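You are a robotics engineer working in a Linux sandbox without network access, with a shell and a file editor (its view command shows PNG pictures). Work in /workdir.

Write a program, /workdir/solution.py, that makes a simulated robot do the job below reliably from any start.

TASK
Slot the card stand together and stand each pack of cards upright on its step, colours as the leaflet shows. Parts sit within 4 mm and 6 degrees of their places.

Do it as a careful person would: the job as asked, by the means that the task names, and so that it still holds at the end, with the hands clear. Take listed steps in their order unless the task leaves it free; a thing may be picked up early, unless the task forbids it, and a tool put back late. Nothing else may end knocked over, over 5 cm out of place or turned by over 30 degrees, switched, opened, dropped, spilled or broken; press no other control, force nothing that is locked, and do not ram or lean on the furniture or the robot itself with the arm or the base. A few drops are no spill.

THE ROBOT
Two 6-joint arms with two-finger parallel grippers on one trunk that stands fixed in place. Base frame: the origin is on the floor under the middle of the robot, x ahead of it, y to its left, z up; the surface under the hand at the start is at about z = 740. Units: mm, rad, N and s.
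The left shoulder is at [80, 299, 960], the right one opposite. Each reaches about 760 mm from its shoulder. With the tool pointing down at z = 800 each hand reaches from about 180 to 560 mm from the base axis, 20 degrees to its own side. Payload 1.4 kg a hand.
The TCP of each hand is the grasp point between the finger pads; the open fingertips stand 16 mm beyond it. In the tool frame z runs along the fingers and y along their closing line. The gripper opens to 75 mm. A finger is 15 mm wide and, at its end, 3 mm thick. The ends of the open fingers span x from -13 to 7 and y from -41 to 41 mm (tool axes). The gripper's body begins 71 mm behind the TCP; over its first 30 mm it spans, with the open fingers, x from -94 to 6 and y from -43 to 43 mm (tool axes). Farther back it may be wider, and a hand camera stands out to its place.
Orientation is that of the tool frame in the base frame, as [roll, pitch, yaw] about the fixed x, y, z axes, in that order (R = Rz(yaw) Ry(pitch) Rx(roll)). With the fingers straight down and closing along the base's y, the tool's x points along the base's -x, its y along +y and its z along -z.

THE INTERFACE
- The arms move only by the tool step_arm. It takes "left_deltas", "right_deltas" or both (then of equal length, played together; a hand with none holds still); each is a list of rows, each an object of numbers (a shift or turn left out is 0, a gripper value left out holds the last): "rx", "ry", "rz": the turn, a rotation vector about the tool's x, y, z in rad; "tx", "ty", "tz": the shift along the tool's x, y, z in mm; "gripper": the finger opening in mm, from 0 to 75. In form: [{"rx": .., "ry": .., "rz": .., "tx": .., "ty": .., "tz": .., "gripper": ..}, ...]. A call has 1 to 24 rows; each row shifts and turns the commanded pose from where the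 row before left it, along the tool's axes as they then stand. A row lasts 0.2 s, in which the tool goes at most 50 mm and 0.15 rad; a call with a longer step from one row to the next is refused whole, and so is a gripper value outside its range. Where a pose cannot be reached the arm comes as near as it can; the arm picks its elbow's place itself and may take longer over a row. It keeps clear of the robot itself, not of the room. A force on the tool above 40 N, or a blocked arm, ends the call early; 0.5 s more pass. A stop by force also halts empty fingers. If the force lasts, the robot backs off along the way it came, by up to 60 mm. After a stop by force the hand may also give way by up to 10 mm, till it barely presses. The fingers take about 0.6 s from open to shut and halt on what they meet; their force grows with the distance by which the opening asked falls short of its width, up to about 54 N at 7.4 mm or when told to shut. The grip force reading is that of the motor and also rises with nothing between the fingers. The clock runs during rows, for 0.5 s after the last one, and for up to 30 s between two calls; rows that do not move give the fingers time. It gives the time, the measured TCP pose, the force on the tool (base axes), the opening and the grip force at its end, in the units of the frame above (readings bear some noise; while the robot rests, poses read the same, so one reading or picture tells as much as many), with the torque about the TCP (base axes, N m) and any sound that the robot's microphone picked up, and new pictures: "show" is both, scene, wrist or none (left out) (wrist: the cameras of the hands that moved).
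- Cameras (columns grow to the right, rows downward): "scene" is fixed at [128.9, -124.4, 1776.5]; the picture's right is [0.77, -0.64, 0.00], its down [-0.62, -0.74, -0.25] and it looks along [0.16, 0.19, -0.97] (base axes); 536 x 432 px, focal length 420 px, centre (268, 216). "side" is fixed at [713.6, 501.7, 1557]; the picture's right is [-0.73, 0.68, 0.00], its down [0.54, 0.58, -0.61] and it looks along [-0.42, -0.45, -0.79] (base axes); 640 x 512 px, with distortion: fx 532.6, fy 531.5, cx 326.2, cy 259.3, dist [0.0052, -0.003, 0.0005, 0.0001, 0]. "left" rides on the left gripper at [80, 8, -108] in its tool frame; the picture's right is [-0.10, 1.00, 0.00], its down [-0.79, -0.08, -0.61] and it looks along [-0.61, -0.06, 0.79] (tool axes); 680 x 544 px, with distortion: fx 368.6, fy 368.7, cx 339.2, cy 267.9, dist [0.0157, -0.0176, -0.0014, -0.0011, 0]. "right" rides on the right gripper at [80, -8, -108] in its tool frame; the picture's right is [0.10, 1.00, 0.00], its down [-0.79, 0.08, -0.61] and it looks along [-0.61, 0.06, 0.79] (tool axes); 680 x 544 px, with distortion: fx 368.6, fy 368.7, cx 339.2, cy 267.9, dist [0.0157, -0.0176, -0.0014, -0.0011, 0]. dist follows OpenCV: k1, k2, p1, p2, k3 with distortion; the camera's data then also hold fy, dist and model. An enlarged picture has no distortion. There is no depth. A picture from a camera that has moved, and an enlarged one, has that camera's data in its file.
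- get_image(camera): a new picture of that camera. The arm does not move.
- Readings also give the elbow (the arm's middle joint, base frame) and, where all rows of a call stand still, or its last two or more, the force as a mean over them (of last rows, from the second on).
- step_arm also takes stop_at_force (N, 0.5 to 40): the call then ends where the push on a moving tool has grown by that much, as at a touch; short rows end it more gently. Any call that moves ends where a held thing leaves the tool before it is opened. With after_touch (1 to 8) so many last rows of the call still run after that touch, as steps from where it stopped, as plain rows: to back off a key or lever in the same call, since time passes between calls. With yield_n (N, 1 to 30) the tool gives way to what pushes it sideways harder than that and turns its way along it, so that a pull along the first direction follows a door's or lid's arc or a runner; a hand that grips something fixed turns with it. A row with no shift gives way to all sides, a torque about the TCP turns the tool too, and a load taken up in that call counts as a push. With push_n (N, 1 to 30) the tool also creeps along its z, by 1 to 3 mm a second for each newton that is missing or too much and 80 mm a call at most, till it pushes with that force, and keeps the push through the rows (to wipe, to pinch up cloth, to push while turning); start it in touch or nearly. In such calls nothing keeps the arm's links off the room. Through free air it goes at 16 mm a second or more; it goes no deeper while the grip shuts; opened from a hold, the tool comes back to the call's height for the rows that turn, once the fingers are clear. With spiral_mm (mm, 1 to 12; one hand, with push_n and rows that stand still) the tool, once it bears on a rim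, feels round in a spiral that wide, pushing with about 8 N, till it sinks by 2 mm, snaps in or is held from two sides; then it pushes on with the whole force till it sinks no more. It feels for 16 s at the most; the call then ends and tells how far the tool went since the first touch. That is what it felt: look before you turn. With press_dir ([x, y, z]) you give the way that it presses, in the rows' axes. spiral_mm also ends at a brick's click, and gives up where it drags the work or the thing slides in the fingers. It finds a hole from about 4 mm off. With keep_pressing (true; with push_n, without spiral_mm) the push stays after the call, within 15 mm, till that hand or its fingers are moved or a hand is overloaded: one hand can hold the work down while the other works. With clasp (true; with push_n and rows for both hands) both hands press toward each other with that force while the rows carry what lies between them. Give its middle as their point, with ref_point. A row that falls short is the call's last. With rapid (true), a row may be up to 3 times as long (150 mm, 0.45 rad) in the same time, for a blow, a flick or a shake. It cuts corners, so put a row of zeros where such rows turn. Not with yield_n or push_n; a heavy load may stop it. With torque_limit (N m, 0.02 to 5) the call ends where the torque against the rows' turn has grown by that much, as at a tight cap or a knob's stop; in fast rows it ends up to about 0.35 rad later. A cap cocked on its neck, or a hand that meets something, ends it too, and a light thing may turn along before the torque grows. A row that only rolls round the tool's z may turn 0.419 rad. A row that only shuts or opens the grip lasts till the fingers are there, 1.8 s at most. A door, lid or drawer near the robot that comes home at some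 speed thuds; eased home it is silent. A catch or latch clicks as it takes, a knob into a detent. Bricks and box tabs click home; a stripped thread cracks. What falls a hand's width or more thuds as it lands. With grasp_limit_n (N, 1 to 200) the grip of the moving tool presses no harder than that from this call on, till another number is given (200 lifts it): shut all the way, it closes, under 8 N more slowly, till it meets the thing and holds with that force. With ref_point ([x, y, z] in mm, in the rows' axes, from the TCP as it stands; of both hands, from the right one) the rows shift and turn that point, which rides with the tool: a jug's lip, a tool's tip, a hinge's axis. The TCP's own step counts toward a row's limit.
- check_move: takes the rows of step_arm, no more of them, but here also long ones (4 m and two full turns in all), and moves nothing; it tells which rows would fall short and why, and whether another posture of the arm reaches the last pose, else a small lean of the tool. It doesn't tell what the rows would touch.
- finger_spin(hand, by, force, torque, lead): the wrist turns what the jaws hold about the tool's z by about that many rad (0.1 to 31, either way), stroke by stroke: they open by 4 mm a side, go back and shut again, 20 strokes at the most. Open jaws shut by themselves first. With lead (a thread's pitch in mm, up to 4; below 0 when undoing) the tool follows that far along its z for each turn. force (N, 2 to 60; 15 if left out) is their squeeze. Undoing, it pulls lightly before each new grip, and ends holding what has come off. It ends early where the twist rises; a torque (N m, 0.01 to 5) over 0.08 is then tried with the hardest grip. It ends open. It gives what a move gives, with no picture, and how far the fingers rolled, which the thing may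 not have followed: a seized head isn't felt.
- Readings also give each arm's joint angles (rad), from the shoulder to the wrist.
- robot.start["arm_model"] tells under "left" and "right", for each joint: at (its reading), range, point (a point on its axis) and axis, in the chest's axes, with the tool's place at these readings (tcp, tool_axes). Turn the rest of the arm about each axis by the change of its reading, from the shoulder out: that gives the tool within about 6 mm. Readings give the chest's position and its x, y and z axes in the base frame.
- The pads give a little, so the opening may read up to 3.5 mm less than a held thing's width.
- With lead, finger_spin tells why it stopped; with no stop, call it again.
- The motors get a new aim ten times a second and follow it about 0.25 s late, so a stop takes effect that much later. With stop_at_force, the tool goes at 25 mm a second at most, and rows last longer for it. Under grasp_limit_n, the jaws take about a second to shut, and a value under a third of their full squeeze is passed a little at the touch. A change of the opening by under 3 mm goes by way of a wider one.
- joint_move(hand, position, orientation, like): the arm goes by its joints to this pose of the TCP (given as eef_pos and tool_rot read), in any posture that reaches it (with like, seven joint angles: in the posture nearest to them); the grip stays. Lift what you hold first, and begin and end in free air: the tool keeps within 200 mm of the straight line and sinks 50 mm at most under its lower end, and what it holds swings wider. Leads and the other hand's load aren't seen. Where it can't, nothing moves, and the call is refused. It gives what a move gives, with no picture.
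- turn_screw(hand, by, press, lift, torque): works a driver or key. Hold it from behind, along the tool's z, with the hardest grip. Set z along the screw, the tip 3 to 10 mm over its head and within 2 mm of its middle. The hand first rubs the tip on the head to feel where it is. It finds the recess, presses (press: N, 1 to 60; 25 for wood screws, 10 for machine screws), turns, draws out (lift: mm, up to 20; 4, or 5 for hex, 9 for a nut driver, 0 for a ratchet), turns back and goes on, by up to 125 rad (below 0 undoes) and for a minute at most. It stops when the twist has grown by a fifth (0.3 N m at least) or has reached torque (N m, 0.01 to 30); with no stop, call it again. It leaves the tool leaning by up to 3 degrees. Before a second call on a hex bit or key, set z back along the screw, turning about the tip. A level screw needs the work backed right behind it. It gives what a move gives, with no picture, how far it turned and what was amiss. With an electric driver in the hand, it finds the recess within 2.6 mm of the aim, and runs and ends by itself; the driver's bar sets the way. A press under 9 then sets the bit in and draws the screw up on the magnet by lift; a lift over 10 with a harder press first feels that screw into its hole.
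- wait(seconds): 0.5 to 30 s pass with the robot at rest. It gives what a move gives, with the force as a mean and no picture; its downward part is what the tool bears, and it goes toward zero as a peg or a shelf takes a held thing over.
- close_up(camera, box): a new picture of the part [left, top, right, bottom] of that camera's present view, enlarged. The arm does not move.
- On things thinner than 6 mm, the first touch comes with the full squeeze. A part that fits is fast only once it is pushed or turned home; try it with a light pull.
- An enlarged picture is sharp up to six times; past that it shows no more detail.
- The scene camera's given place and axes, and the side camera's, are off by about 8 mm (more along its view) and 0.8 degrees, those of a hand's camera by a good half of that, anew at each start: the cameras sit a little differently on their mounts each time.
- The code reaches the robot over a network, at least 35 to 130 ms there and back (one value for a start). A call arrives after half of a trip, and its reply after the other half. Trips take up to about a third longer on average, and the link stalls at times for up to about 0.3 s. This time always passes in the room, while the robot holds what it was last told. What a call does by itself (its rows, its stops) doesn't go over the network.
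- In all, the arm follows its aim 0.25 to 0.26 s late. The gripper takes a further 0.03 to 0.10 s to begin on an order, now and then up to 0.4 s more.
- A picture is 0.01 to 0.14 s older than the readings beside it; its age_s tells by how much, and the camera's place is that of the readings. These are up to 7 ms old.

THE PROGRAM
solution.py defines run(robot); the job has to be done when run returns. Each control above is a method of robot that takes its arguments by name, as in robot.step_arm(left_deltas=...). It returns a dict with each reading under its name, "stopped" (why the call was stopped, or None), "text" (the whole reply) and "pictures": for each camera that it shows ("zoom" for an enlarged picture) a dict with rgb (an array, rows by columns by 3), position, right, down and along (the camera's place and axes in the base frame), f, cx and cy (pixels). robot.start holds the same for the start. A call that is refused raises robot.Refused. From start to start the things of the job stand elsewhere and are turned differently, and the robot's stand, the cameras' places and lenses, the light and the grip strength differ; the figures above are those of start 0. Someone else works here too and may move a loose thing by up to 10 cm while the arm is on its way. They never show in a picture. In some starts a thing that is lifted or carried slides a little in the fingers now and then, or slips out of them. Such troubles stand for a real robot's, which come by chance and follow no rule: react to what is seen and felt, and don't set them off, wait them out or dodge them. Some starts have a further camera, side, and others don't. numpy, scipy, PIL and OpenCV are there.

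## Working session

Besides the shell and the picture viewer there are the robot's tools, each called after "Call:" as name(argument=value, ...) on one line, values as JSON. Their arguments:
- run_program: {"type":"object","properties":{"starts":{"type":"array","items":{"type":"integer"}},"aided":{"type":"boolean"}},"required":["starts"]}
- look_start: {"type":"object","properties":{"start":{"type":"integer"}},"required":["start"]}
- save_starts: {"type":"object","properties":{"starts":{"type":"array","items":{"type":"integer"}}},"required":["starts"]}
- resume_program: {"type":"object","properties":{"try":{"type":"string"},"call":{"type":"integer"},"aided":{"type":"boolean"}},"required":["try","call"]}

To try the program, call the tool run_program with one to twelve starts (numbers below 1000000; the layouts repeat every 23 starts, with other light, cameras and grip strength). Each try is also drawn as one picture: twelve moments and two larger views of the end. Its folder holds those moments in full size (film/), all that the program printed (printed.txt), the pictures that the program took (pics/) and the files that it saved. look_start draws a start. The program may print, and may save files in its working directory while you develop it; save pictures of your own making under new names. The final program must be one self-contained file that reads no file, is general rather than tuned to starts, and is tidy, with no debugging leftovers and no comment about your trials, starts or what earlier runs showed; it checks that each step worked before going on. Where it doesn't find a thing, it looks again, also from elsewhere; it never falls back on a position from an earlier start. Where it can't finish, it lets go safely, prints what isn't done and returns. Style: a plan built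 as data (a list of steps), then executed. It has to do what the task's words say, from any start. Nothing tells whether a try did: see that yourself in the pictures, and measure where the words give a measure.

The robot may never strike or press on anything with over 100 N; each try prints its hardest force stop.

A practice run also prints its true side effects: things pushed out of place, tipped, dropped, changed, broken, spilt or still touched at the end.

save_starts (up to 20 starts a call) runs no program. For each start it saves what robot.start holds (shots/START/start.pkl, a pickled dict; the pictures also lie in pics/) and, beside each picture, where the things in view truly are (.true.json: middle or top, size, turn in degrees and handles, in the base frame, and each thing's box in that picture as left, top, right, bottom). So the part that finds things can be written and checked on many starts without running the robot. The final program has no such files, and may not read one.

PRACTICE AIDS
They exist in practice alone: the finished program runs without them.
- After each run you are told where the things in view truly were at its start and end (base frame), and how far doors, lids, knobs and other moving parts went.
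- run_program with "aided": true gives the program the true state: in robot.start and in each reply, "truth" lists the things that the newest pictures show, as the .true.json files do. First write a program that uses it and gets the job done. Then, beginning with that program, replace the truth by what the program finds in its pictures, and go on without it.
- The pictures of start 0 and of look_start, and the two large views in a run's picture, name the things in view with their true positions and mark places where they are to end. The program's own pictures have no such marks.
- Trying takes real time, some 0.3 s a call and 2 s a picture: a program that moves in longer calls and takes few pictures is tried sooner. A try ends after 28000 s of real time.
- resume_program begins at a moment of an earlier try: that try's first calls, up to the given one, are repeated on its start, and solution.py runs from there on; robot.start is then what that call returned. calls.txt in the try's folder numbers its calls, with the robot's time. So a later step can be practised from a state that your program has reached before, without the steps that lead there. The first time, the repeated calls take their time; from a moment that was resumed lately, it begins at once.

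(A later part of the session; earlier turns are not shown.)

```bash
cd /workdir; mkdir -p dev v; cat > dev/ls.py <<'E'
import json,glob,pickle
for s in range(32):
    T={}
    for f in glob.glob(f'shots/{s}/pics/*.true.json'):
        for t in json.load(open(f))['things']:
            T[(t['name'],tuple(t['centre']))]=t
    d=pickle.load(open(f'shots/{s}/start.pkl','rb'))
    print('==',s,list(d['pictures']),d['left_eef_pos'],d['right_eef_pos'],d['chest position'],d['pictures']['scene']['position'],d['pictures']['scene']['f'],d['pictures']['scene']['rgb'].shape,d['pictures']['left']['f'],d['pictures']['left']['rgb'].shape)
    if s<4:
      for k,t in sorted(T.items()):
        print('   ',t['name'],t['centre'],t['size'],t['yaw'],t['tilt'])
    else:
      print('   ',[(t['name'].split()[0][:5]+t['name'].split()[-1][:4],*[int(a) for a in t['centre']],int(t['yaw'])) for k,t in sorted(T.items()) if 'plain' not in k[0]], set(tuple(t['size']) for t in T.values()))
E
python3 dev/ls.py
```

```text
== 0 ['scene', 'right', 'left', 'side'] [333.1, 280.5, 962.5] [291.1, -415.1, 980.4] [0.1, -0.1, 960.1] [ 128.9 -124.4 1776.5] 419.7 (432, 536, 3) 368.6 (544, 680, 3)
    blue notecard pack [449.0, -152.0, 793.0] [128.0, 12.0, 90.0] -91.0 0
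    card pack tray [400.0, -187.0, 756.0] [230.0, 260.0, 32.0] -91.0 0
    card stand base [436.0, 74.0, 749.0] [170.0, 160.0, 19.0] 85.0 0
    green notecard pack [303.0, -150.0, 793.0] [128.0, 12.0, 90.0] -91.0 0
    pink notecard pack [498.0, -152.0, 793.0] [128.0, 12.0, 90.0] -91.0 0
    plain slat [342.0, 327.0, 790.0] [150.0, 6.0, 84.0] -90.0 0
    plain slat [382.0, 327.0, 790.0] [150.0, 6.0, 84.0] -90.0 0
    plain slat [422.0, 328.0, 790.0] [150.0, 6.0, 84.0] -90.0 0
    plain slat [462.0, 328.0, 790.0] [150.0, 6.0, 84.0] -90.0 0
    plain slat [502.0, 328.0, 790.0] [150.0, 6.0, 84.0] -90.0 0
    purple notecard pack [352.0, -150.0, 793.0] [128.0, 12.0, 90.0] -91.0 0
    slat tray [402.0, 358.0, 756.0] [230.0, 260.0, 32.0] -90.0 0
    stepped cheek [399.0, -267.0, 838.0] [6.0, 132.0, 181.0] -91.0 0
    stepped cheek [401.0, 446.0, 838.0] [6.0, 132.0, 181.0] -90.0 0
    teal name slat [302.0, 327.0, 790.0] [150.0, 6.0, 84.0] -90.0 0
    yellow notecard pack [401.0, -151.0, 793.0] [128.0, 12.0, 90.0] -91.0 0
== 1 ['scene', 'right', 'left', 'side'] [306.1, 135.7, 962.9] [325.7, -82.2, 962.9] [0.3, 0.1, 960.0] [ 605.7  288.5 1698.2] 471.9 (432, 536, 3) 368.6 (544, 680, 3)
    blue notecard pack [554.0, -189.0, 793.0] [128.0, 12.0, 90.0] -78.0 0
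    card pack tray [513.0, -234.0, 756.0] [230.0, 260.0, 32.0] -78.0 0
    card stand base [507.0, 34.0, 749.0] [170.0, 160.0, 19.0] 112.0 0
    green notecard pack [410.0, -218.0, 793.0] [128.0, 12.0, 90.0] -78.0 0
    pink notecard pack [602.0, -179.0, 793.0] [128.0, 12.0, 90.0] -78.0 0
    plain slat [440.0, 275.0, 790.0] [150.0, 6.0, 84.0] -90.0 0
    plain slat [480.0, 275.0, 790.0] [150.0, 6.0, 84.0] -90.0 0
    plain slat [520.0, 275.0, 790.0] [150.0, 6.0, 84.0] -90.0 0
    plain slat [560.0, 275.0, 790.0] [150.0, 6.0, 84.0] -90.0 0
    plain slat [600.0, 275.0, 790.0] [150.0, 6.0, 84.0] -90.0 0
    purple notecard pack [458.0, -209.0, 793.0] [128.0, 12.0, 90.0] -78.0 0
    slat tray [500.0, 305.0, 756.0] [230.0, 260.0, 32.0] -90.0 0
    stepped cheek [500.0, 393.0, 838.0] [6.0, 132.0, 181.0] -90.0 0
    stepped cheek [529.0, -312.0, 838.0] [6.0, 132.0, 181.0] -78.0 0
    teal name slat [400.0, 275.0, 790.0] [150.0, 6.0, 84.0] -90.0 0
    yellow notecard pack [506.0, -199.0, 793.0] [128.0, 12.0, 90.0] -78.0 0
== 2 ['scene', 'right', 'left', 'side'] [241.7, 489.8, 961.9] [281.0, -437.4, 1016.7] [-0.1, -0.1, 960.0] [  97.9  285.1 1771.4] 511.6 (432, 536, 3) 368.6 (544, 680, 3)
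    blue notecard pack [510.0, -164.0, 793.0] [128.0, 12.0, 90.0] -78.0 0
    card pack tray [470.0, -209.0, 756.0] [230.0, 260.0, 32.0] -78.0 0
    card stand base [409.0, 52.0, 749.0] [170.0, 160.0, 19.0] 82.0 0
    green notecard pack [366.0, -194.0, 793.0] [128.0, 12.0, 90.0] -78.0 0
    pink notecard pack [558.0, -154.0, 793.0] [128.0, 12.0, 90.0] -78.0 0
    plain slat [384.0, 283.0, 790.0] [150.0, 6.0, 84.0] -90.0 0
    plain slat [424.0, 283.0, 790.0] [150.0, 6.0, 84.0] -90.0 0
    plain slat [464.0, 283.0, 790.0] [150.0, 6.0, 84.0] -90.0 0
    plain slat [504.0, 283.0, 790.0] [150.0, 6.0, 84.0] -90.0 0
    plain slat [544.0, 283.0, 790.0] [150.0, 6.0, 84.0] -90.0 0
    purple notecard pack [414.0, -184.0, 793.0] [128.0, 12.0, 90.0] -78.0 0
    slat tray [444.0, 313.0, 756.0] [230.0, 260.0, 32.0] -90.0 0
    stepped cheek [444.0, 401.0, 838.0] [6.0, 132.0, 181.0] -90.0 0
    stepped cheek [486.0, -288.0, 838.0] [6.0, 132.0, 181.0] -78.0 0
    teal name slat [344.0, 283.0, 790.0] [150.0, 6.0, 84.0] -90.0 0
    yellow notecard pack [462.0, -174.0, 793.0] [128.0, 12.0, 90.0] -78.0 0
== 3 ['scene', 'right', 'left', 'side'] [261.7, 466.0, 1001.6] [265.2, -463.2, 1021.5] [-0.1, -0.1, 959.8] [ 146.9 -243.1 1782.4] 484.6 (432, 536, 3) 368.6 (544, 680, 3)
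    blue notecard pack [561.0, -238.0, 793.0] [128.0, 12.0, 90.0] -86.0 0
    card pack tray [514.0, -277.0, 756.0] [230.0, 260.0, 32.0] -86.0 0
    card stand base [449.0, 15.0, 749.0] [170.0, 160.0, 19.0] -17.0 0
    green notecard pack [414.0, -247.0, 793.0] [128.0, 12.0, 90.0] -86.0 0
    pink notecard pack [610.0, -234.0, 793.0] [128.0, 12.0, 90.0] -86.0 0
    plain slat [443.0, 230.0, 790.0] [150.0, 6.0, 84.0] -85.0 0
    plain slat [483.0, 234.0, 790.0] [150.0, 6.0, 84.0] -85.0 0
    plain slat [523.0, 237.0, 790.0] [150.0, 6.0, 84.0] -85.0 0
    plain slat [562.0, 241.0, 790.0] [150.0, 6.0, 84.0] -85.0 0
    plain slat [602.0, 245.0, 790.0] [150.0, 6.0, 84.0] -85.0 0
    purple notecard pack [463.0, -244.0, 793.0] [128.0, 12.0, 90.0] -86.0 0
    slat tray [500.0, 265.0, 756.0] [230.0, 260.0, 32.0] -85.0 0
    stepped cheek [491.0, 353.0, 838.0] [6.0, 132.0, 181.0] -85.0 0
    stepped cheek [520.0, -356.0, 838.0] [6.0, 132.0, 181.0] -86.0 0
    teal name slat [403.0, 226.0, 790.0] [150.0, 6.0, 84.0] -85.0 0
    yellow notecard pack [512.0, -241.0, 793.0] [128.0, 12.0, 90.0] -86.0 0
== 4 ['scene', 'right', 'left', 'side'] [266.1, 462.1, 960.8] [260.9, -464.6, 1021.4] [0.0, 0.0, 960.0] [  55.4  -23.4 2152.9] 593.5 (432, 536, 3) 368.6 (544, 680, 3)
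    [('bluepack', 563, -243, 793, -95), ('cardtray', 511, -275, 756, -95), ('cardbase', 435, -9, 749, 161), ('greenpack', 417, -231, 793, -95), ('pinkpack', 612, -247, 793, -95), ('purplpack', 465, -235, 793, -95), ('slattray', 495, 256, 756, -83), ('steppchee', 485, 343, 838, -83), ('steppchee', 505, -355, 838, -95), ('tealslat', 400, 214, 790, -83), ('yellopack', 514, -239, 793, -95)] {(170.0, 160.0, 19.0), (150.0, 6.0, 84.0), (6.0, 132.0, 181.0), (230.0, 260.0, 32.0), (128.0, 12.0, 90.0)}
== 5 ['scene', 'right', 'left', 'side'] [335.5, 273.8, 1000.7] [292.4, -416.4, 960.1] [-0.0, -0.1, 959.9] [ 392.   250.7 1803.6] 440.9 (432, 536, 3) 368.6 (544, 680, 3)
    [('bluepack', 512, -146, 793, -93), ('cardtray', 461, -179, 756, -93), ('cardbase', 509, 69, 749, -161), ('greenpack', 365, -138, 793, -93), ('pinkpack', 561, -148, 793, -93), ('purplpack', 414, -141, 793, -93), ('slattray', 442, 377, 756, -113), ('steppchee', 457, -259, 838, -93), ('steppchee', 475, 459, 838, -113), ('tealslat', 338, 388, 790, -113), ('yellopack', 463, -143, 793, -93)] {(170.0, 160.0, 19.0), (150.0, 6.0, 84.0), (6.0, 132.0, 181.0), (230.0, 260.0, 32.0), (128.0, 12.0, 90.0)}
== 6 ['scene', 'right', 'left', 'side'] [256.8, 93.4, 1003.3] [265.3, -463.4, 960.7] [-0.1, -0.1, 959.9] [ 229.5   39.4 1786.8] 456.9 (432, 536, 3) 368.6 (544, 680, 3)
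    [('bluepack', 499, -229, 793, -90), ('cardtray', 450, -265, 756, -90), ('cardbase', 460, -15, 749, -157), ('greenpack', 352, -229, 793, -90), ('pinkpack', 548, -229, 793, -90), ('purplpack', 401, -229, 793, -90), ('slattray', 443, 266, 756, -101), ('steppchee', 450, -345, 838, -90), ('steppchee', 461, 352, 838, -101), ('tealslat', 339, 257, 790, -101), ('yellopack', 450, -229, 793, -90)] {(170.0, 160.0, 19.0), (150.0, 6.0, 84.0), (6.0, 132.0, 181.0), (230.0, 260.0, 32.0), (128.0, 12.0, 90.0)}
== 7 ['scene', 'right', 'left', 'side'] [294.8, 406.1, 960.7] [263.7, -583.7, 964.0] [0.0, 0.0, 959.9] [ 120.9   97.3 1819.7] 493.2 (432, 536, 3) 368.6 (544, 680, 3)
    [('bluepack', 502, -346, 793, -93), ('cardtray', 451, -380, 756, -93), ('cardbase', 488, -123, 749, 10), ('greenpack', 355, -339, 793, -93), ('pinkpack', 551, -349, 793, -93), ('purplpack', 404, -341, 793, -93), ('slattray', 449, 149, 756, -86), ('steppchee', 443, 237, 838, -86), ('steppchee', 447, -460, 838, -93), ('tealslat', 351, 113, 790, -86), ('yellopack', 453, -344, 793, -93)] {(170.0, 160.0, 19.0), (150.0, 6.0, 84.0), (6.0, 132.0, 181.0), (230.0, 260.0, 32.0), (128.0, 12.0, 90.0)}
== 8 ['scene', 'right', 'left', 'side'] [260.2, 463.3, 960.5] [263.8, -463.9, 996.5] [0.1, -0.1, 960.0] [ 260.2  146.1 1831.9] 459.6 (432, 536, 3) 368.6 (544, 680, 3)
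    [('bluepack', 549, -229, 793, -90), ('cardtray', 500, -265, 756, -90), ('cardbase', 544, -13, 749, -18), ('greenpack', 402, -229, 793, -90), ('pinkpack', 598, -229, 793, -90), ('purplpack', 451, -229, 793, -90), ('slattray', 496, 269, 756, -95), ('steppchee', 500, -345, 838, -90), ('steppchee', 503, 356, 838, -95), ('tealslat', 394, 247, 790, -95), ('yellopack', 500, -229, 793, -90)] {(170.0, 160.0, 19.0), (150.0, 6.0, 84.0), (6.0, 132.0, 181.0), (230.0, 260.0, 32.0), (128.0, 12.0, 90.0)}
== 9 ['scene', 'right', 'left', 'side'] [263.1, 466.4, 960.8] [259.4, -461.2, 961.4] [-0.1, 0.1, 960.0] [ 263.6  141.8 1837.4] 399.3 (432, 536, 3) 368.6 (544, 680, 3)
    [('bluepack', 554, -224, 793, -91), ('cardtray', 504, -259, 756, -91), ('cardbase', 503, -5, 749, 168), ('greenpack', 407, -221, 793, -91), ('pinkpack', 603, -226, 793, -91), ('purplpack', 456, -222, 793, -91), ('slattray', 498, 261, 756, -93), ('steppchee', 502, -339, 838, -91), ('steppchee', 502, 349, 838, -93), ('tealslat', 397, 236, 790, -93), ('yellopack', 505, -223, 793, -91)] {(170.0, 160.0, 19.0), (150.0, 6.0, 84.0), (6.0, 132.0, 181.0), (230.0, 260.0, 32.0), (128.0, 12.0, 90.0)}
== 10 ['scene', 'right', 'left', 'side'] [296.5, 406.5, 987.9] [262.8, -584.2, 964.0] [-0.3, 0.2, 960.0] [ 295.3 -453.1 1810.5] 512.7 (432, 536, 3) 368.6 (544, 680, 3)
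    [('bluepack', 560, -340, 793, -92), ('cardtray', 510, -375, 756, -92), ('cardbase', 395, -131, 749, 92), ('greenpack', 413, -336, 793, -92), ('pinkpack', 609, -342, 793, -92), ('purplpack', 462, -338, 793, -92), ('slattray', 494, 160, 756, -85), ('steppchee', 486, 248, 838, -85), ('steppchee', 508, -455, 838, -92), ('tealslat', 397, 122, 790, -85), ('yellopack', 511, -339, 793, -92)] {(170.0, 160.0, 19.0), (150.0, 6.0, 84.0), (6.0, 132.0, 181.0), (230.0, 260.0, 32.0), (128.0, 12.0, 90.0)}
== 11 ['scene', 'right', 'left', 'side'] [248.9, 481.7, 1011.9] [311.0, -111.2, 990.7] [0.3, 0.1, 960.0] [  50.1 -159.2 2094.1] 593.5 (432, 536, 3) 368.6 (544, 680, 3)
    [('bluepack', 434, -196, 793, -81), ('cardtray', 391, -240, 756, -81), ('cardbase', 401, 36, 749, -101), ('greenpack', 289, -220, 793, -81), ('pinkpack', 482, -188, 793, -81), ('purplpack', 337, -212, 793, -81), ('slattray', 400, 305, 756, -90), ('steppchee', 400, 393, 838, -90), ('steppchee', 404, -319, 838, -81), ('tealslat', 300, 275, 790, -90), ('yellopack', 385, -204, 793, -81)] {(170.0, 160.0, 19.0), (150.0, 6.0, 84.0), (6.0, 132.0, 181.0), (230.0, 260.0, 32.0), (128.0, 12.0, 90.0)}
== 12 ['scene', 'right', 'left', 'side'] [265.4, 459.4, 961.0] [257.3, -467.7, 960.1] [-0.2, -0.0, 960.1] [ 248.9  104.  1827.2] 447.6 (432, 536, 3) 368.6 (544, 680, 3)
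    [('bluepack', 514, -237, 793, -80), ('cardtray', 471, -281, 756, -80), ('cardbase', 422, -7, 749, 161), ('greenpack', 369, -262, 793, -80), ('pinkpack', 562, -229, 793, -80), ('purplpack', 417, -254, 793, -80), ('slattray', 450, 253, 756, -92), ('steppchee', 453, 341, 838, -92), ('steppchee', 485, -360, 838, -80), ('tealslat', 349, 227, 790, -92), ('yellopack', 465, -245, 793, -80)] {(170.0, 160.0, 19.0), (150.0, 6.0, 84.0), (6.0, 132.0, 181.0), (230.0, 260.0, 32.0), (128.0, 12.0, 90.0)}
== 13 ['scene', 'right', 'left', 'side'] [292.4, 413.4, 961.1] [220.6, -504.0, 1024.2] [0.1, 0.0, 960.1] [ 201.1   10.5 1853.3] 437.5 (432, 536, 3) 368.6 (544, 680, 3)
    [('bluepack', 547, -349, 793, -85), ('cardtray', 501, -389, 756, -85), ('cardbase', 439, -100, 749, -64), ('greenpack', 401, -361, 793, -85), ('pinkpack', 596, -345, 793, -85), ('purplpack', 450, -357, 793, -85), ('slattray', 500, 166, 756, -90), ('steppchee', 500, 254, 838, -90), ('steppchee', 508, -469, 838, -85), ('tealslat', 399, 136, 790, -90), ('yellopack', 499, -353, 793, -85)] {(170.0, 160.0, 19.0), (150.0, 6.0, 84.0), (6.0, 132.0, 181.0), (230.0, 260.0, 32.0), (128.0, 12.0, 90.0)}
== 14 ['scene', 'right', 'left', 'side'] [307.9, 126.9, 963.5] [276.8, -444.7, 984.9] [0.0, -0.0, 960.1] [  79.8  227.6 2099.4] 593.5 (432, 536, 3) 368.6 (544, 680, 3)
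    [('bluepack', 506, -197, 793, -90), ('cardtray', 457, -234, 756, -90), ('cardbase', 456, 35, 749, -58), ('greenpack', 359, -198, 793, -90), ('pinkpack', 555, -197, 793, -90), ('purplpack', 408, -198, 793, -90), ('slattray', 443, 303, 756, -91), ('steppchee', 445, 391, 838, -91), ('steppchee', 458, -314, 838, -90), ('tealslat', 342, 275, 790, -91), ('yellopack', 457, -198, 793, -90)] {(170.0, 160.0, 19.0), (150.0, 6.0, 84.0), (6.0, 132.0, 181.0), (230.0, 260.0, 32.0), (128.0, 12.0, 90.0)}
== 15 ['scene', 'right', 'left', 'side'] [287.5, 417.8, 960.8] [301.3, -254.2, 1012.4] [-0.0, 0.2, 960.1] [ 264.3  123.3 1793.4] 399.6 (432, 536, 3) 368.6 (544, 680, 3)
    [('bluepack', 542, -329, 793, -90), ('cardtray', 493, -365, 756, -90), ('cardbase', 465, -99, 749, 33), ('greenpack', 395, -330, 793, -90), ('pinkpack', 591, -329, 793, -90), ('purplpack', 444, -330, 793, -90), ('slattray', 491, 169, 756, -92), ('steppchee', 493, 257, 838, -92), ('steppchee', 494, -445, 838, -90), ('tealslat', 390, 142, 790, -92), ('yellopack', 493, -329, 793, -90)] {(170.0, 160.0, 19.0), (150.0, 6.0, 84.0), (6.0, 132.0, 181.0), (230.0, 260.0, 32.0), (128.0, 12.0, 90.0)}
== 16 ['scene', 'right', 'left', 'side'] [243.4, 486.6, 963.3] [280.7, -438.7, 960.7] [0.1, 0.1, 960.0] [ 210.2 -222.9 1803.4] 504.0 (432, 536, 3) 368.6 (544, 680, 3)
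    [('bluepack', 509, -190, 793, -87), ('cardtray', 462, -229, 756, -87), ('cardbase', 360, 38, 749, 76), ('greenpack', 362, -199, 793, -87), ('pinkpack', 558, -187, 793, -87), ('purplpack', 411, -196, 793, -87), ('slattray', 450, 314, 756, -106), ('steppchee', 467, -309, 838, -87), ('steppchee', 474, 398, 838, -106), ('tealslat', 345, 313, 790, -106), ('yellopack', 460, -193, 793, -87)] {(170.0, 160.0, 19.0), (150.0, 6.0, 84.0), (6.0, 132.0, 181.0), (230.0, 260.0, 32.0), (128.0, 12.0, 90.0)}
== 17 ['scene', 'right', 'left', 'side'] [260.5, 469.6, 995.7] [264.0, -458.5, 1013.5] [-0.0, -0.1, 960.0] [ 149.7 -141.  1812.1] 421.8 (432, 536, 3) 368.6 (544, 680, 3)
    [('bluepack', 564, -241, 793, -94), ('cardtray', 512, -273, 756, -94), ('cardbase', 466, 16, 749, -6), ('greenpack', 417, -230, 793, -94), ('pinkpack', 613, -244, 793, -94), ('purplpack', 466, -234, 793, -94), ('slattray', 503, 275, 756, -92), ('steppchee', 507, -353, 838, -94), ('steppchee', 507, 363, 838, -92), ('tealslat', 402, 249, 790, -92), ('yellopack', 515, -237, 793, -94)] {(170.0, 160.0, 19.0), (150.0, 6.0, 84.0), (6.0, 132.0, 181.0), (230.0, 260.0, 32.0), (128.0, 12.0, 90.0)}
== 18 ['scene', 'right', 'left', 'side'] [276.9, 444.9, 960.1] [367.9, -223.4, 963.0] [-0.0, -0.1, 960.0] [ 138.3  156.8 1760.1] 462.1 (432, 536, 3) 368.6 (544, 680, 3)
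    [('bluepack', 513, -282, 793, -94), ('cardtray', 461, -314, 756, -94), ('cardbase', 514, -39, 749, 97), ('greenpack', 366, -271, 793, -94), ('pinkpack', 562, -285, 793, -94), ('purplpack', 415, -275, 793, -94), ('slattray', 447, 212, 756, -93), ('steppchee', 452, 300, 838, -93), ('steppchee', 456, -394, 838, -94), ('tealslat', 345, 188, 790, -93), ('yellopack', 464, -278, 793, -94)] {(170.0, 160.0, 19.0), (150.0, 6.0, 84.0), (6.0, 132.0, 181.0), (230.0, 260.0, 32.0), (128.0, 12.0, 90.0)}
== 19 ['scene', 'right', 'left', 'side'] [252.6, 476.3, 1012.2] [273.1, -448.6, 960.2] [0.2, 0.0, 959.9] [ 225.1  146.  1838.8] 453.6 (432, 536, 3) 368.6 (544, 680, 3)
    [('bluepack', 542, -189, 793, -73), ('cardtray', 505, -238, 756, -73), ('cardbase', 545, 40, 749, -19), ('greenpack', 401, -232, 793, -73), ('pinkpack', 589, -175, 793, -73), ('purplpack', 448, -218, 793, -73), ('slattray', 500, 305, 756, -90), ('steppchee', 500, 393, 838, -90), ('steppchee', 529, -314, 838, -73), ('tealslat', 400, 275, 790, -90), ('yellopack', 495, -203, 793, -73)] {(170.0, 160.0, 19.0), (150.0, 6.0, 84.0), (6.0, 132.0, 181.0), (230.0, 260.0, 32.0), (128.0, 12.0, 90.0)}
== 20 ['scene', 'right', 'left', 'side'] [263.8, 461.8, 960.9] [258.7, -462.2, 960.6] [-0.2, 0.1, 960.1] [  69.1 -236.2 2128.6] 593.5 (432, 536, 3) 368.6 (544, 680, 3)
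    [('bluepack', 494, -228, 793, -89), ('cardtray', 446, -266, 756, -89), ('cardbase', 435, -3, 749, 117), ('greenpack', 347, -232, 793, -89), ('pinkpack', 543, -227, 793, -89), ('purplpack', 396, -231, 793, -89), ('slattray', 450, 255, 756, -90), ('steppchee', 448, -346, 838, -89), ('steppchee', 450, 343, 838, -90), ('tealslat', 350, 225, 790, -90), ('yellopack', 445, -230, 793, -89)] {(170.0, 160.0, 19.0), (150.0, 6.0, 84.0), (6.0, 132.0, 181.0), (230.0, 260.0, 32.0), (128.0, 12.0, 90.0)}
== 21 ['scene', 'right', 'left', 'side'] [315.5, 233.8, 1007.2] [292.7, -410.6, 959.9] [-0.1, -0.1, 959.8] [  82.8 -298.3 2073. ] 593.5 (432, 536, 3) 368.6 (544, 680, 3)
    [('bluepack', 440, -137, 793, -85), ('cardtray', 394, -177, 756, -85), ('cardbase', 329, 70, 749, 99), ('greenpack', 293, -149, 793, -85), ('pinkpack', 489, -133, 793, -85), ('purplpack', 342, -145, 793, -85), ('slattray', 393, 350, 756, -93), ('steppchee', 398, 437, 838, -93), ('steppchee', 400, -257, 838, -85), ('tealslat', 292, 325, 790, -93), ('yellopack', 391, -141, 793, -85)] {(170.0, 160.0, 19.0), (150.0, 6.0, 84.0), (6.0, 132.0, 181.0), (230.0, 260.0, 32.0), (128.0, 12.0, 90.0)}
== 22 ['scene', 'right', 'left', 'side'] [259.8, 82.7, 1020.6] [255.0, -468.2, 957.9] [0.0, -0.0, 959.8] [ 277.8  129.8 1762.7] 450.0 (432, 536, 3) 368.6 (544, 680, 3)
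    [('bluepack', 495, -245, 793, -82), ('cardtray', 452, -288, 756, -82), ('cardbase', 467, -27, 749, -32), ('greenpack', 350, -267, 793, -82), ('pinkpack', 544, -238, 793, -82), ('purplpack', 398, -260, 793, -82), ('slattray', 448, 267, 756, -94), ('steppchee', 454, 355, 838, -94), ('steppchee', 464, -367, 838, -82), ('tealslat', 346, 244, 790, -94), ('yellopack', 447, -252, 793, -82)] {(170.0, 160.0, 19.0), (150.0, 6.0, 84.0), (6.0, 132.0, 181.0), (230.0, 260.0, 32.0), (128.0, 12.0, 90.0)}
== 23 ['scene', 'right', 'left', 'side'] [295.6, 255.2, 1003.5] [272.9, -22.3, 964.6] [0.1, -0.0, 960.1] [ 542.5   65.2 2080.2] 593.5 (432, 536, 3) 368.6 (544, 680, 3)
    [('bluepack', 449, -152, 793, -91), ('cardtray', 400, -187, 756, -91), ('cardbase', 436, 74, 749, 85), ('greenpack', 303, -150, 793, -91), ('pinkpack', 498, -152, 793, -91), ('purplpack', 352, -150, 793, -91), ('slattray', 402, 358, 756, -90), ('steppchee', 399, -267, 838, -91), ('steppchee', 401, 446, 838, -90), ('tealslat', 302, 327, 790, -90), ('yellopack', 401, -151, 793, -91)] {(170.0, 160.0, 19.0), (150.0, 6.0, 84.0), (6.0, 132.0, 181.0), (230.0, 260.0, 32.0), (128.0, 12.0, 90.0)}
== 24 ['scene', 'right', 'left', 'side'] [249.8, 478.6, 960.9] [271.3, -448.4, 961.9] [0.1, 0.1, 960.1] [ 229.3 -185.5 1827.4] 513.2 (432, 536, 3) 368.6 (544, 680, 3)
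    [('bluepack', 554, -188, 793, -78), ('cardtray', 513, -234, 756, -78), ('cardbase', 507, 34, 749, 112), ('greenpack', 410, -218, 793, -78), ('pinkpack', 602, -179, 793, -78), ('purplpack', 458, -208, 793, -78), ('slattray', 500, 305, 756, -90), ('steppchee', 500, 393, 838, -90), ('steppchee', 529, -312, 838, -78), ('tealslat', 400, 275, 790, -90), ('yellopack', 506, -198, 793, -78)] {(170.0, 160.0, 19.0), (150.0, 6.0, 84.0), (6.0, 132.0, 181.0), (230.0, 260.0, 32.0), (128.0, 12.0, 90.0)}
== 25 ['scene', 'right', 'left', 'side'] [304.0, 142.8, 962.9] [270.1, -50.5, 963.2] [-0.1, 0.0, 959.9] [ 443.7  121.  1757. ] 447.4 (432, 536, 3) 368.6 (544, 680, 3)
    [('bluepack', 510, -164, 793, -78), ('cardtray', 470, -209, 756, -78), ('cardbase', 409, 52, 749, 82), ('greenpack', 366, -194, 793, -78), ('pinkpack', 558, -154, 793, -78), ('purplpack', 414, -184, 793, -78), ('slattray', 444, 313, 756, -90), ('steppchee', 444, 401, 838, -90), ('steppchee', 486, -288, 838, -78), ('tealslat', 344, 283, 790, -90), ('yellopack', 462, -174, 793, -78)] {(170.0, 160.0, 19.0), (150.0, 6.0, 84.0), (6.0, 132.0, 181.0), (230.0, 260.0, 32.0), (128.0, 12.0, 90.0)}
== 26 ['scene', 'right', 'left', 'side'] [369.4, 201.3, 964.1] [263.9, -460.7, 1009.2] [-0.1, 0.0, 959.8] [ 281.1  -84.4 1799.3] 448.2 (432, 536, 3) 368.6 (544, 680, 3)
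    [('bluepack', 561, -238, 793, -86), ('cardtray', 514, -277, 756, -86), ('cardbase', 449, 15, 749, -17), ('greenpack', 414, -247, 793, -86), ('pinkpack', 610, -234, 793, -86), ('purplpack', 463, -244, 793, -86), ('slattray', 500, 265, 756, -85), ('steppchee', 491, 353, 838, -85), ('steppchee', 520, -356, 838, -86), ('tealslat', 403, 226, 790, -85), ('yellopack', 512, -241, 793, -86)] {(170.0, 160.0, 19.0), (150.0, 6.0, 84.0), (6.0, 132.0, 181.0), (230.0, 260.0, 32.0), (128.0, 12.0, 90.0)}
== 27 ['scene', 'right', 'left', 'side'] [267.1, 459.8, 961.0] [259.4, -463.8, 960.8] [-0.0, -0.0, 960.1] [ 417.2  143.2 1846.1] 398.4 (432, 536, 3) 368.6 (544, 680, 3)
    [('bluepack', 563, -243, 793, -95), ('cardtray', 511, -275, 756, -95), ('cardbase', 435, -9, 749, 161), ('greenpack', 417, -231, 793, -95), ('pinkpack', 612, -247, 793, -95), ('purplpack', 465, -235, 793, -95), ('slattray', 495, 256, 756, -83), ('steppchee', 485, 343, 838, -83), ('steppchee', 505, -355, 838, -95), ('tealslat', 400, 214, 790, -83), ('yellopack', 514, -239, 793, -95)] {(170.0, 160.0, 19.0), (150.0, 6.0, 84.0), (6.0, 132.0, 181.0), (230.0, 260.0, 32.0), (128.0, 12.0, 90.0)}
== 28 ['scene', 'right', 'left', 'side'] [222.6, 503.1, 1019.5] [292.1, -417.4, 999.1] [0.2, 0.2, 959.9] [  45.7  -91.1 1786.2] 451.4 (432, 536, 3) 368.6 (544, 680, 3)
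    [('bluepack', 512, -146, 793, -93), ('cardtray', 461, -179, 756, -93), ('cardbase', 509, 69, 749, -161), ('greenpack', 365, -138, 793, -93), ('pinkpack', 561, -148, 793, -93), ('purplpack', 414, -141, 793, -93), ('slattray', 442, 377, 756, -113), ('steppchee', 457, -259, 838, -93), ('steppchee', 475, 459, 838, -113), ('tealslat', 338, 388, 790, -113), ('yellopack', 463, -143, 793, -93)] {(170.0, 160.0, 19.0), (150.0, 6.0, 84.0), (6.0, 132.0, 181.0), (230.0, 260.0, 32.0), (128.0, 12.0, 90.0)}
== 29 ['scene', 'right', 'left', 'side'] [262.7, 465.6, 961.4] [263.6, -464.2, 1000.7] [0.0, -0.0, 960.2] [ 460.3  -27.9 1844.9] 434.9 (432, 536, 3) 368.6 (544, 680, 3)
    [('bluepack', 499, -229, 793, -90), ('cardtray', 450, -265, 756, -90), ('cardbase', 460, -15, 749, -157), ('greenpack', 352, -229, 793, -90), ('pinkpack', 548, -229, 793, -90), ('purplpack', 401, -229, 793, -90), ('slattray', 443, 266, 756, -101), ('steppchee', 450, -345, 838, -90), ('steppchee', 461, 353, 838, -101), ('tealslat', 339, 257, 790, -101), ('yellopack', 450, -229, 793, -90)] {(170.0, 160.0, 19.0), (150.0, 6.0, 84.0), (6.0, 132.0, 181.0), (230.0, 260.0, 32.0), (128.0, 12.0, 90.0)}
== 30 ['scene', 'right', 'left', 'side'] [294.0, 406.0, 961.2] [325.8, -282.4, 962.7] [0.1, 0.0, 960.1] [ 105.  -351.1 2091.8] 593.5 (432, 536, 3) 368.6 (544, 680, 3)
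    [('bluepack', 502, -346, 793, -93), ('cardtray', 451, -380, 756, -93), ('cardbase', 488, -123, 749, 10), ('greenpack', 355, -339, 793, -93), ('pinkpack', 551, -349, 793, -93), ('purplpack', 404, -341, 793, -93), ('slattray', 449, 149, 756, -86), ('steppchee', 443, 237, 838, -86), ('steppchee', 447, -460, 838, -93), ('tealslat', 351, 113, 790, -86), ('yellopack', 453, -344, 793, -93)] {(170.0, 160.0, 19.0), (150.0, 6.0, 84.0), (6.0, 132.0, 181.0), (230.0, 260.0, 32.0), (128.0, 12.0, 90.0)}
== 31 ['scene', 'right', 'left', 'side'] [260.9, 466.4, 961.9] [263.8, -464.1, 1000.3] [0.0, -0.1, 960.1] [2.0390e+02 6.0000e-01 1.8337e+03] 400.4 (432, 536, 3) 368.6 (544, 680, 3)
    [('bluepack', 549, -229, 793, -90), ('cardtray', 500, -265, 756, -90), ('cardbase', 544, -13, 749, -18), ('greenpack', 402, -229, 793, -90), ('pinkpack', 598, -229, 793, -90), ('purplpack', 451, -229, 793, -90), ('slattray', 496, 269, 756, -95), ('steppchee', 500, -345, 838, -90), ('steppchee', 503, 356, 838, -95), ('tealslat', 394, 247, 790, -95), ('yellopack', 500, -229, 793, -90)] {(170.0, 160.0, 19.0), (150.0, 6.0, 84.0), (6.0, 132.0, 181.0), (230.0, 260.0, 32.0), (128.0, 12.0, 90.0)}
```

```bash
cd /workdir; python3 -c "
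import cv2,numpy as np
ims=[cv2.resize(cv2.imread(f'shots/{s}/pics/000_scene.png'),(536,432)) for s in range(12)]
cv2.imwrite('v/a.png',np.vstack([np.hstack(ims[i*4:i*4+4]) for i in range(3)]))
"
```

```text
(no output)
```

View /workdir/v/a.png

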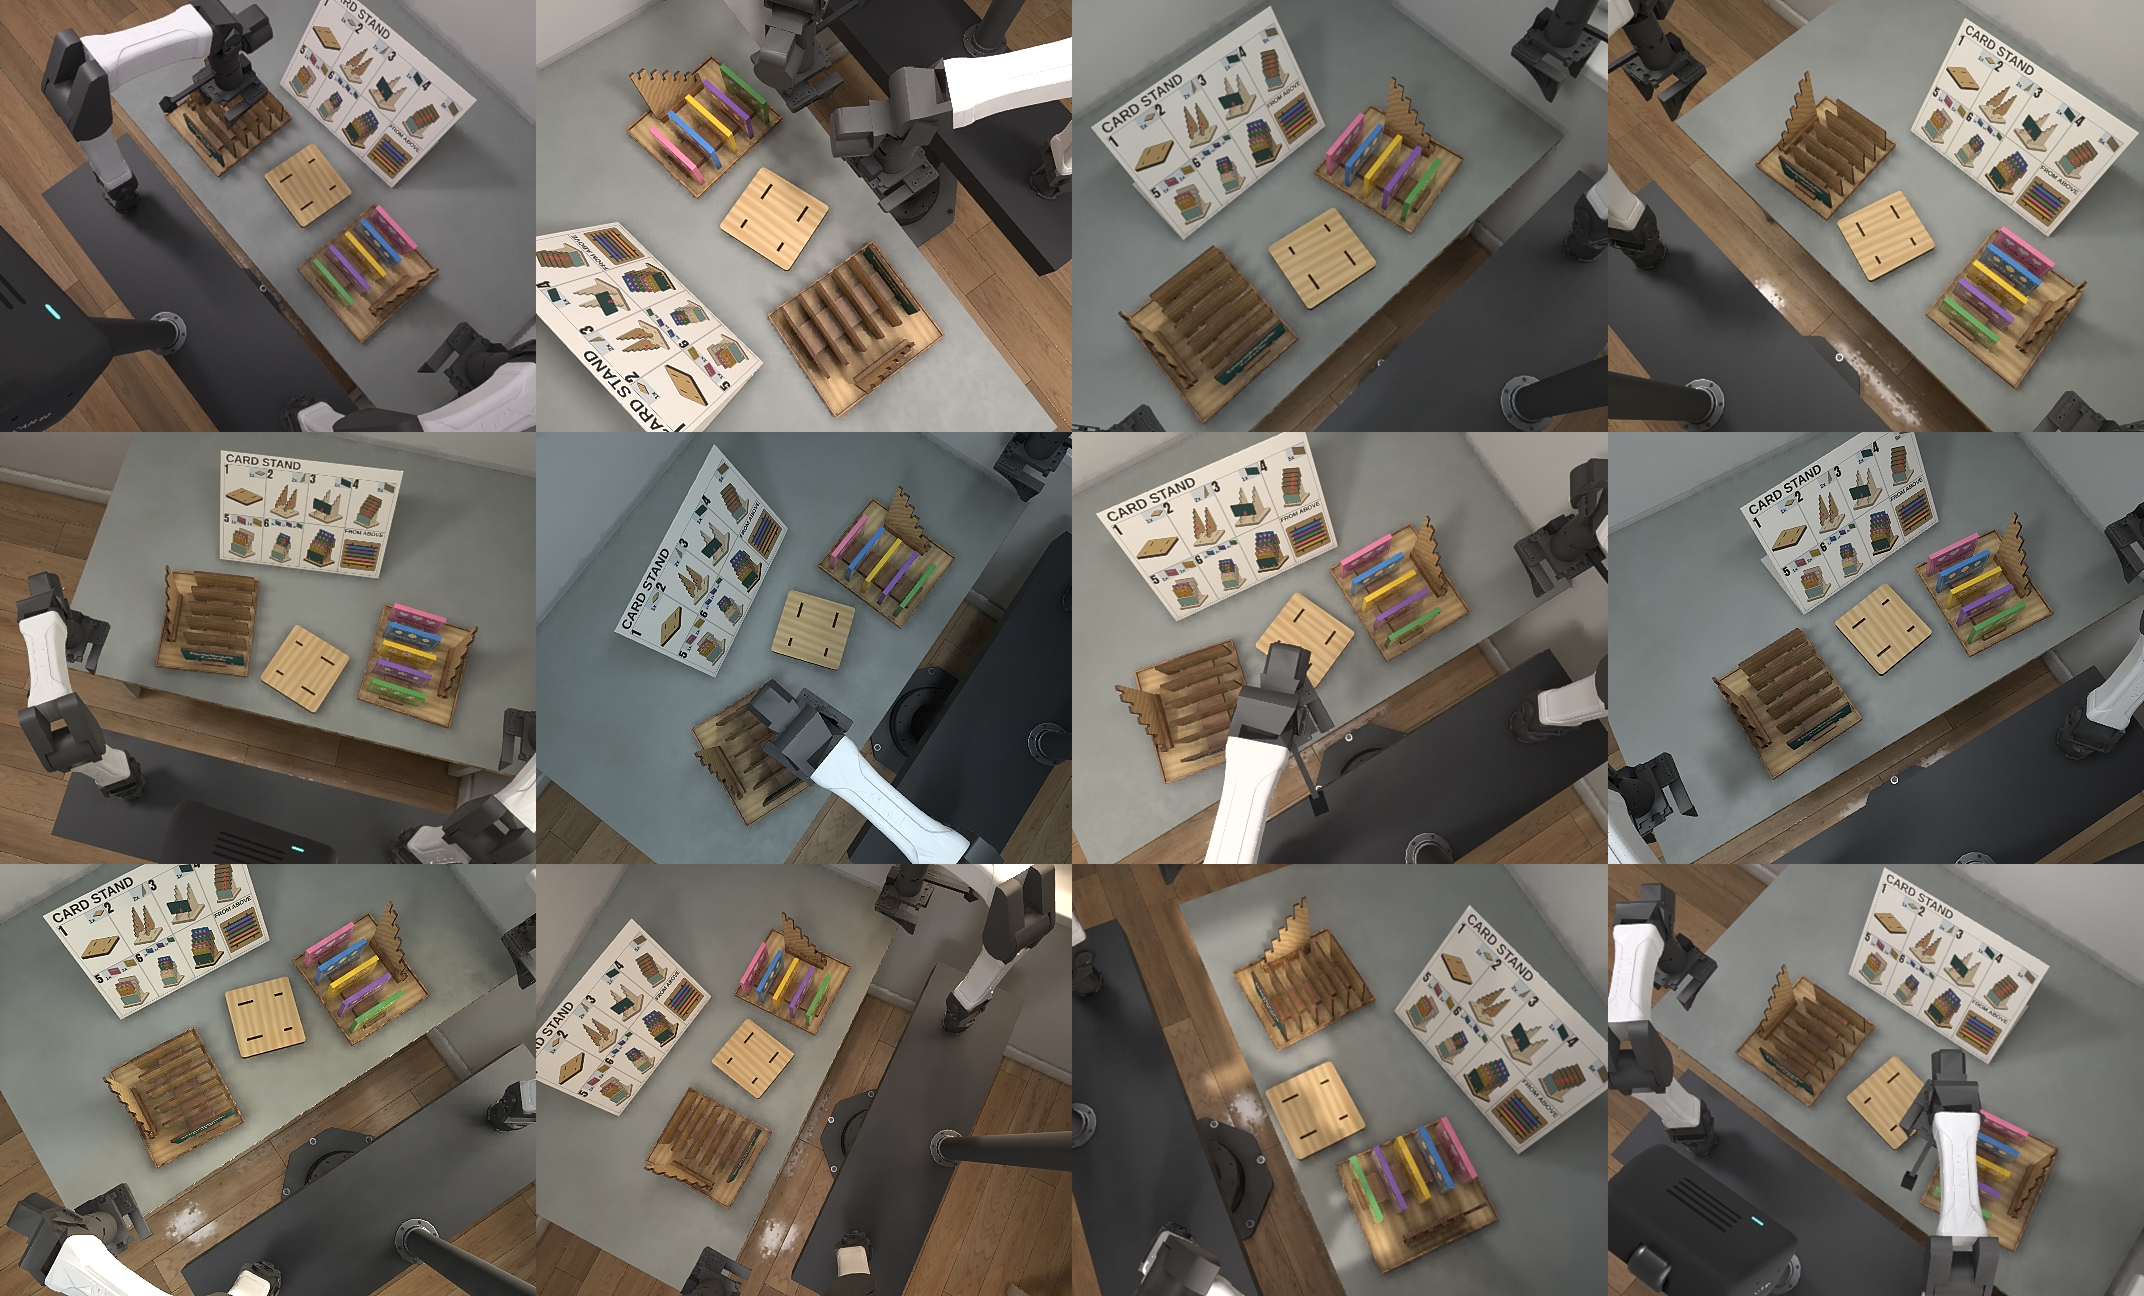

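```bash
cd /workdir; cat > solution.py <<'E'
import numpy as np, cv2, pickle
def run(robot):
    def z(cam,box,name):
        r=robot.close_up(camera=cam,box=box)
        p=r['pictures']['zoom']
        print(name,{k:(v.shape if k=='rgb' else v) for k,v in p.items()}, r['text'][:300], r.get('time_s'))
        cv2.imwrite(name+'.png',p['rgb'][:,:,::-1])
        return r
    z('scene',[215,10,410,150],'z_leaf')
    z('scene',[215,30,305,135],'z_leaf1')
    z('scene',[300,35,405,150],'z_leaf2')
    z('scene',[150,125,265,250],'z_slat')
    z('scene',[255,185,355,285],'z_base')
    r=z('scene',[355,165,485,300],'z_pack')
    print(r.keys()); print(r.get('truth'))
E
```

```text
(no output)
```

Call:
run_program(starts=[4], aided=true)

```text
start 4: the program ran to its end; ended at 1 s after 6 calls; force stops 0; side effects: none; picture: runs/003_start4/film.png
truly, at the start (base frame, mm): card stand base middle [435.0, -9.0, 749.0], turned 161.0 degrees; stepped cheek middle [485.0, 343.0, 838.0], turned -83.0 degrees; stepped cheek middle [505.0, -355.0, 838.0], turned -95.0 degrees; teal name slat middle [400.0, 214.0, 790.0], turned -83.0 degrees; plain slat middle [439.0, 219.0, 790.0], turned -83.0 degrees; plain slat middle [479.0, 223.0, 790.0], turned -83.0 degrees; plain slat middle [519.0, 228.0, 790.0], turned -83.0 degrees; plain slat middle [559.0, 233.0, 790.0], turned -83.0 degrees; plain slat middle [598.0, 238.0, 790.0], turned -83.0 degrees; yellow notecard pack middle [514.0, -239.0, 793.0], turned -95.0 degrees; pink notecard pack middle [612.0, -247.0, 793.0], turned -95.0 degrees; green notecard pack middle [417.0, -231.0, 793.0], turned -95.0 degrees; purple notecard pack middle [465.0, -235.0, 793.0], turned -95.0 degrees; blue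 notecard pack middle [563.0, -243.0, 793.0], turned -95.0 degrees; slat tray middle [495.0, 256.0, 756.0], turned -83.0 degrees; card pack tray middle [511.0, -275.0, 756.0], turned -95.0 degrees
truly, at the end (base frame, mm): card stand base middle [435.0, -9.0, 749.0], turned 161.0 degrees; stepped cheek middle [485.0, 343.0, 838.0], turned -83.0 degrees; stepped cheek middle [505.0, -355.0, 838.0], turned -95.0 degrees; teal name slat middle [400.0, 214.0, 790.0], turned -83.0 degrees; plain slat middle [439.0, 219.0, 790.0], turned -83.0 degrees; plain slat middle [479.0, 223.0, 790.0], turned -83.0 degrees; plain slat middle [519.0, 228.0, 790.0], turned -83.0 degrees; plain slat middle [559.0, 233.0, 790.0], turned -83.0 degrees; plain slat middle [598.0, 238.0, 790.0], turned -83.0 degrees; yellow notecard pack middle [514.0, -239.0, 793.0], turned -95.0 degrees; pink notecard pack middle [612.0, -247.0, 793.0], turned -95.0 degrees; green notecard pack middle [417.0, -231.0, 793.0], turned -95.0 degrees; purple notecard pack middle [465.0, -235.0, 793.0], turned -95.0 degrees; blue notecard pack middle [563.0, -243.0, 793.0], turned -95.0 degrees; slat tray middle [495.0, 256.0, 756.0], turned -83.0 degrees; card pack tray middle [511.0, -275.0, 756.0], turned -95.0 degrees
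1, 'rgb': (432, 536, 3)} 3.20 times; it has an f, cx and cy of its own None
dict_keys(['stopped', 'text', '3.20 times; it has an f, cx and cy of its own', 'truth', 'pictures'])
[{'name': 'card stand base', 'centre': [435.0, -9.0, 749.0], 'size': [170.0, 160.0, 19.0], 'yaw': 161.0, 'tilt': 0, 'foot_top_z': [740.0, 759.0]}, {'name': 'stepped cheek', 'centre': [485.0, 343.0, 838.0], 'size': [6.0, 132.0, 181.0], 'yaw': -83.0, 'tilt': 0, 'foot_top_z': [748.0, 929.0]}, {'name': 'stepped cheek', 'centre': [505.0, -355.0, 838.0], 'size': [6.0, 132.0, 181.0], 'yaw': -95.0, 'tilt': 0, 'foot_top_z': [748.0, 929.0]}, {'name': 'teal name slat', 'centre': [400.0, 214.0, 790.0], 'size': [150.0, 6.0, 84.0], 'yaw': -83.0, 'tilt': 0, 'foot_top_z': [748.0, 832.0]}, {'name': 'plain slat', 'centre': [439.0, 219.0, 790.0], 'size': [150.0, 6.0, 84.0], 'yaw': -83.0, 'tilt': 0, 'foot_top_z': [748.0, 832.0]}, {'name': 'plain slat', 'centre': [479.0, 223.0, 790.0], 'size': [150.0, 6.0, 84.0], 'yaw': -83.0, 'tilt': 0, 'foot_top_z': [748.0, 832.0]}, {'name': 'plain slat', 'centre': [519.0, 228.0, 790.0], 'size': [150.0, 6.0, 84.0], 'yaw': -83.0, 'tilt': 0, 'foot_top_z': [748.0, 832.0]}, {'name': 'plain slat', 'centre': [559.0, 233.0, 790.0], 'size': [150.0, 6.0, 84.0], 'yaw': -83.0, 'tilt': 0, 'foot_top_z': [748.0, 832.0]}, {'name': 'plain slat', 'centre': [598.0, 238.0, 790.0], 'size': [150.0, 6.0, 84.0], 'yaw': -83.0, 'tilt': 0, 'foot_top_z': [748.0, 832.0]}, {'name': 'yellow notecard pack', 'centre': [514.0, -239.0, 793.0], 'size': [128.0, 12.0, 90.0], 'yaw': -95.0, 'tilt': 0, 'foot_top_z': [748.0, 838.0]}, {'name': 'pink notecard pack', 'centre': [612.0, -247.0, 793.0], 'size': [128.0, 12.0, 90.0], 'yaw': -95.0, 'tilt': 0, 'foot_top_z': [748.0, 838.0]}, {'name': 'green notecard pack', 'centre':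 [417.0, -231.0, 793.0], 'size': [128.0, 12.0, 90.0], 'yaw': -95.0, 'tilt': 0, 'foot_top_z': [748.0, 838.0]}, {'name': 'purple notecard pack', 'centre': [465.0, -235.0, 793.0], 'size': [128.0, 12.0, 90.0], 'yaw': -95.0, 'tilt': 0, 'foot_top_z': [748.0, 838.0]}, {'name': 'blue notecard pack', 'centre': [563.0, -243.0, 793.0], 'size': [128.0, 12.0, 90.0], 'yaw': -95.0, 'tilt': 0, 'foot_top_z': [748.0, 838.0]}, {'name': 'slat tray', 'centre': [495.0, 256.0, 756.0], 'size': [230.0, 260.0, 32.0], 'yaw': -83.0, 'tilt': 0, 'foot_top_z': [740.0, 772.0]}, {'name': 'card pack tray', 'centre': [511.0, -275.0, 756.0], 'size': [230.0, 260.0, 32.0], 'yaw': -95.0, 'tilt': 0, 'foot_top_z': [740.0, 772.0]}]
```

```bash
cd /workdir; ls -R runs/003_start4 | head -50; cut -c1-500 runs/003_start4/printed.txt | head -3; cat runs/003_start4/calls.txt; python3 -c "
import cv2,numpy as np
ims=[cv2.imread(f'runs/003_start4/{n}.png') for n in ['z_leaf','z_leaf1','z_leaf2','z_slat','z_base','z_pack']]
print([i.shape for i in ims])
cv2.imwrite('v/a.png',np.vstack([np.hstack(ims[i*3:i*3+3]) for i in range(2)]))
"
```

```text
runs/003_start4:
calls.txt
film
film.png
pics
printed.txt
solution.py
z_base.png
z_leaf.png
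z_leaf1.png
z_leaf2.png
z_pack.png
z_slat.png

runs/003_start4/film:
00_0s.png
01_0s.png
02_0s.png
03_0s.png
04_0s.png
05_0s.png
06_1s.png
07_1s.png
08_1s.png
09_1s.png
10_1s.png
11_1s.png

runs/003_start4/pics:
000_left.json
000_left.png
000_right.json
000_right.png
000_scene.json
000_scene.png
000_side.json
000_side.png
001_zoom.json
001_zoom.png
002_zoom.json
002_zoom.png
003_zoom.json
003_zoom.png
004_zoom.json
004_zoom.png
005_zoom.json
005_zoom.png
006_zoom.json
006_zoom.png
z_leaf {'position': array([  55.4,  -23.4, 2152.9]), 'right': array([ 0.2283, -0.9736,  0.    ]), 'down': array([-0.9279, -0.2176, -0.3027]), 'along': array([ 0.2947,  0.0691, -0.9531]), 'f': 1631.2, 'cx': 145.7, 'cy': 589.8, 'age_s': 0.1, 'rgb': (432, 536, 3)} 2.75 times; it has an f, cx and cy of its own None
z_leaf1 {'position': array([  55.4,  -23.4, 2152.9]), 'right': array([ 0.2283, -0.9736,  0.    ]), 'down': array([-0.9279, -0.2176, -0.3027]), 'along': array([ 0.2947,  0.0691, -0.9531]), 'f': 2441.6, 'cx': 300.9, 'cy': 765.3, 'age_s': 0.087, 'rgb': (432, 536, 3)} 4.11 times; it has an f, cx and cy of its own None
z_leaf2 {'position': array([  55.4,  -23.4, 2152.9]), 'right': array([ 0.2283, -0.9736,  0.    ]), 'down': array([-0.9279, -0.2176, -0.3027]), 'along': array([ 0.2947,  0.0691, -0.9531]), 'f': 2229.3, 'cx': -49.4, 'cy': 679.9, 'age_s': 0.073, 'rgb': (432, 536, 3)} 3.76 times; it has an f, cx and cy of its own None
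1 0.1 s close_up
2 0.2 s close_up
3 0.3 s close_up
4 0.5 s close_up
5 0.6 s close_up
6 0.7 s close_up
[(432, 536, 3), (432, 536, 3), (432, 536, 3), (432, 536, 3), (432, 536, 3), (432, 536, 3)]
```

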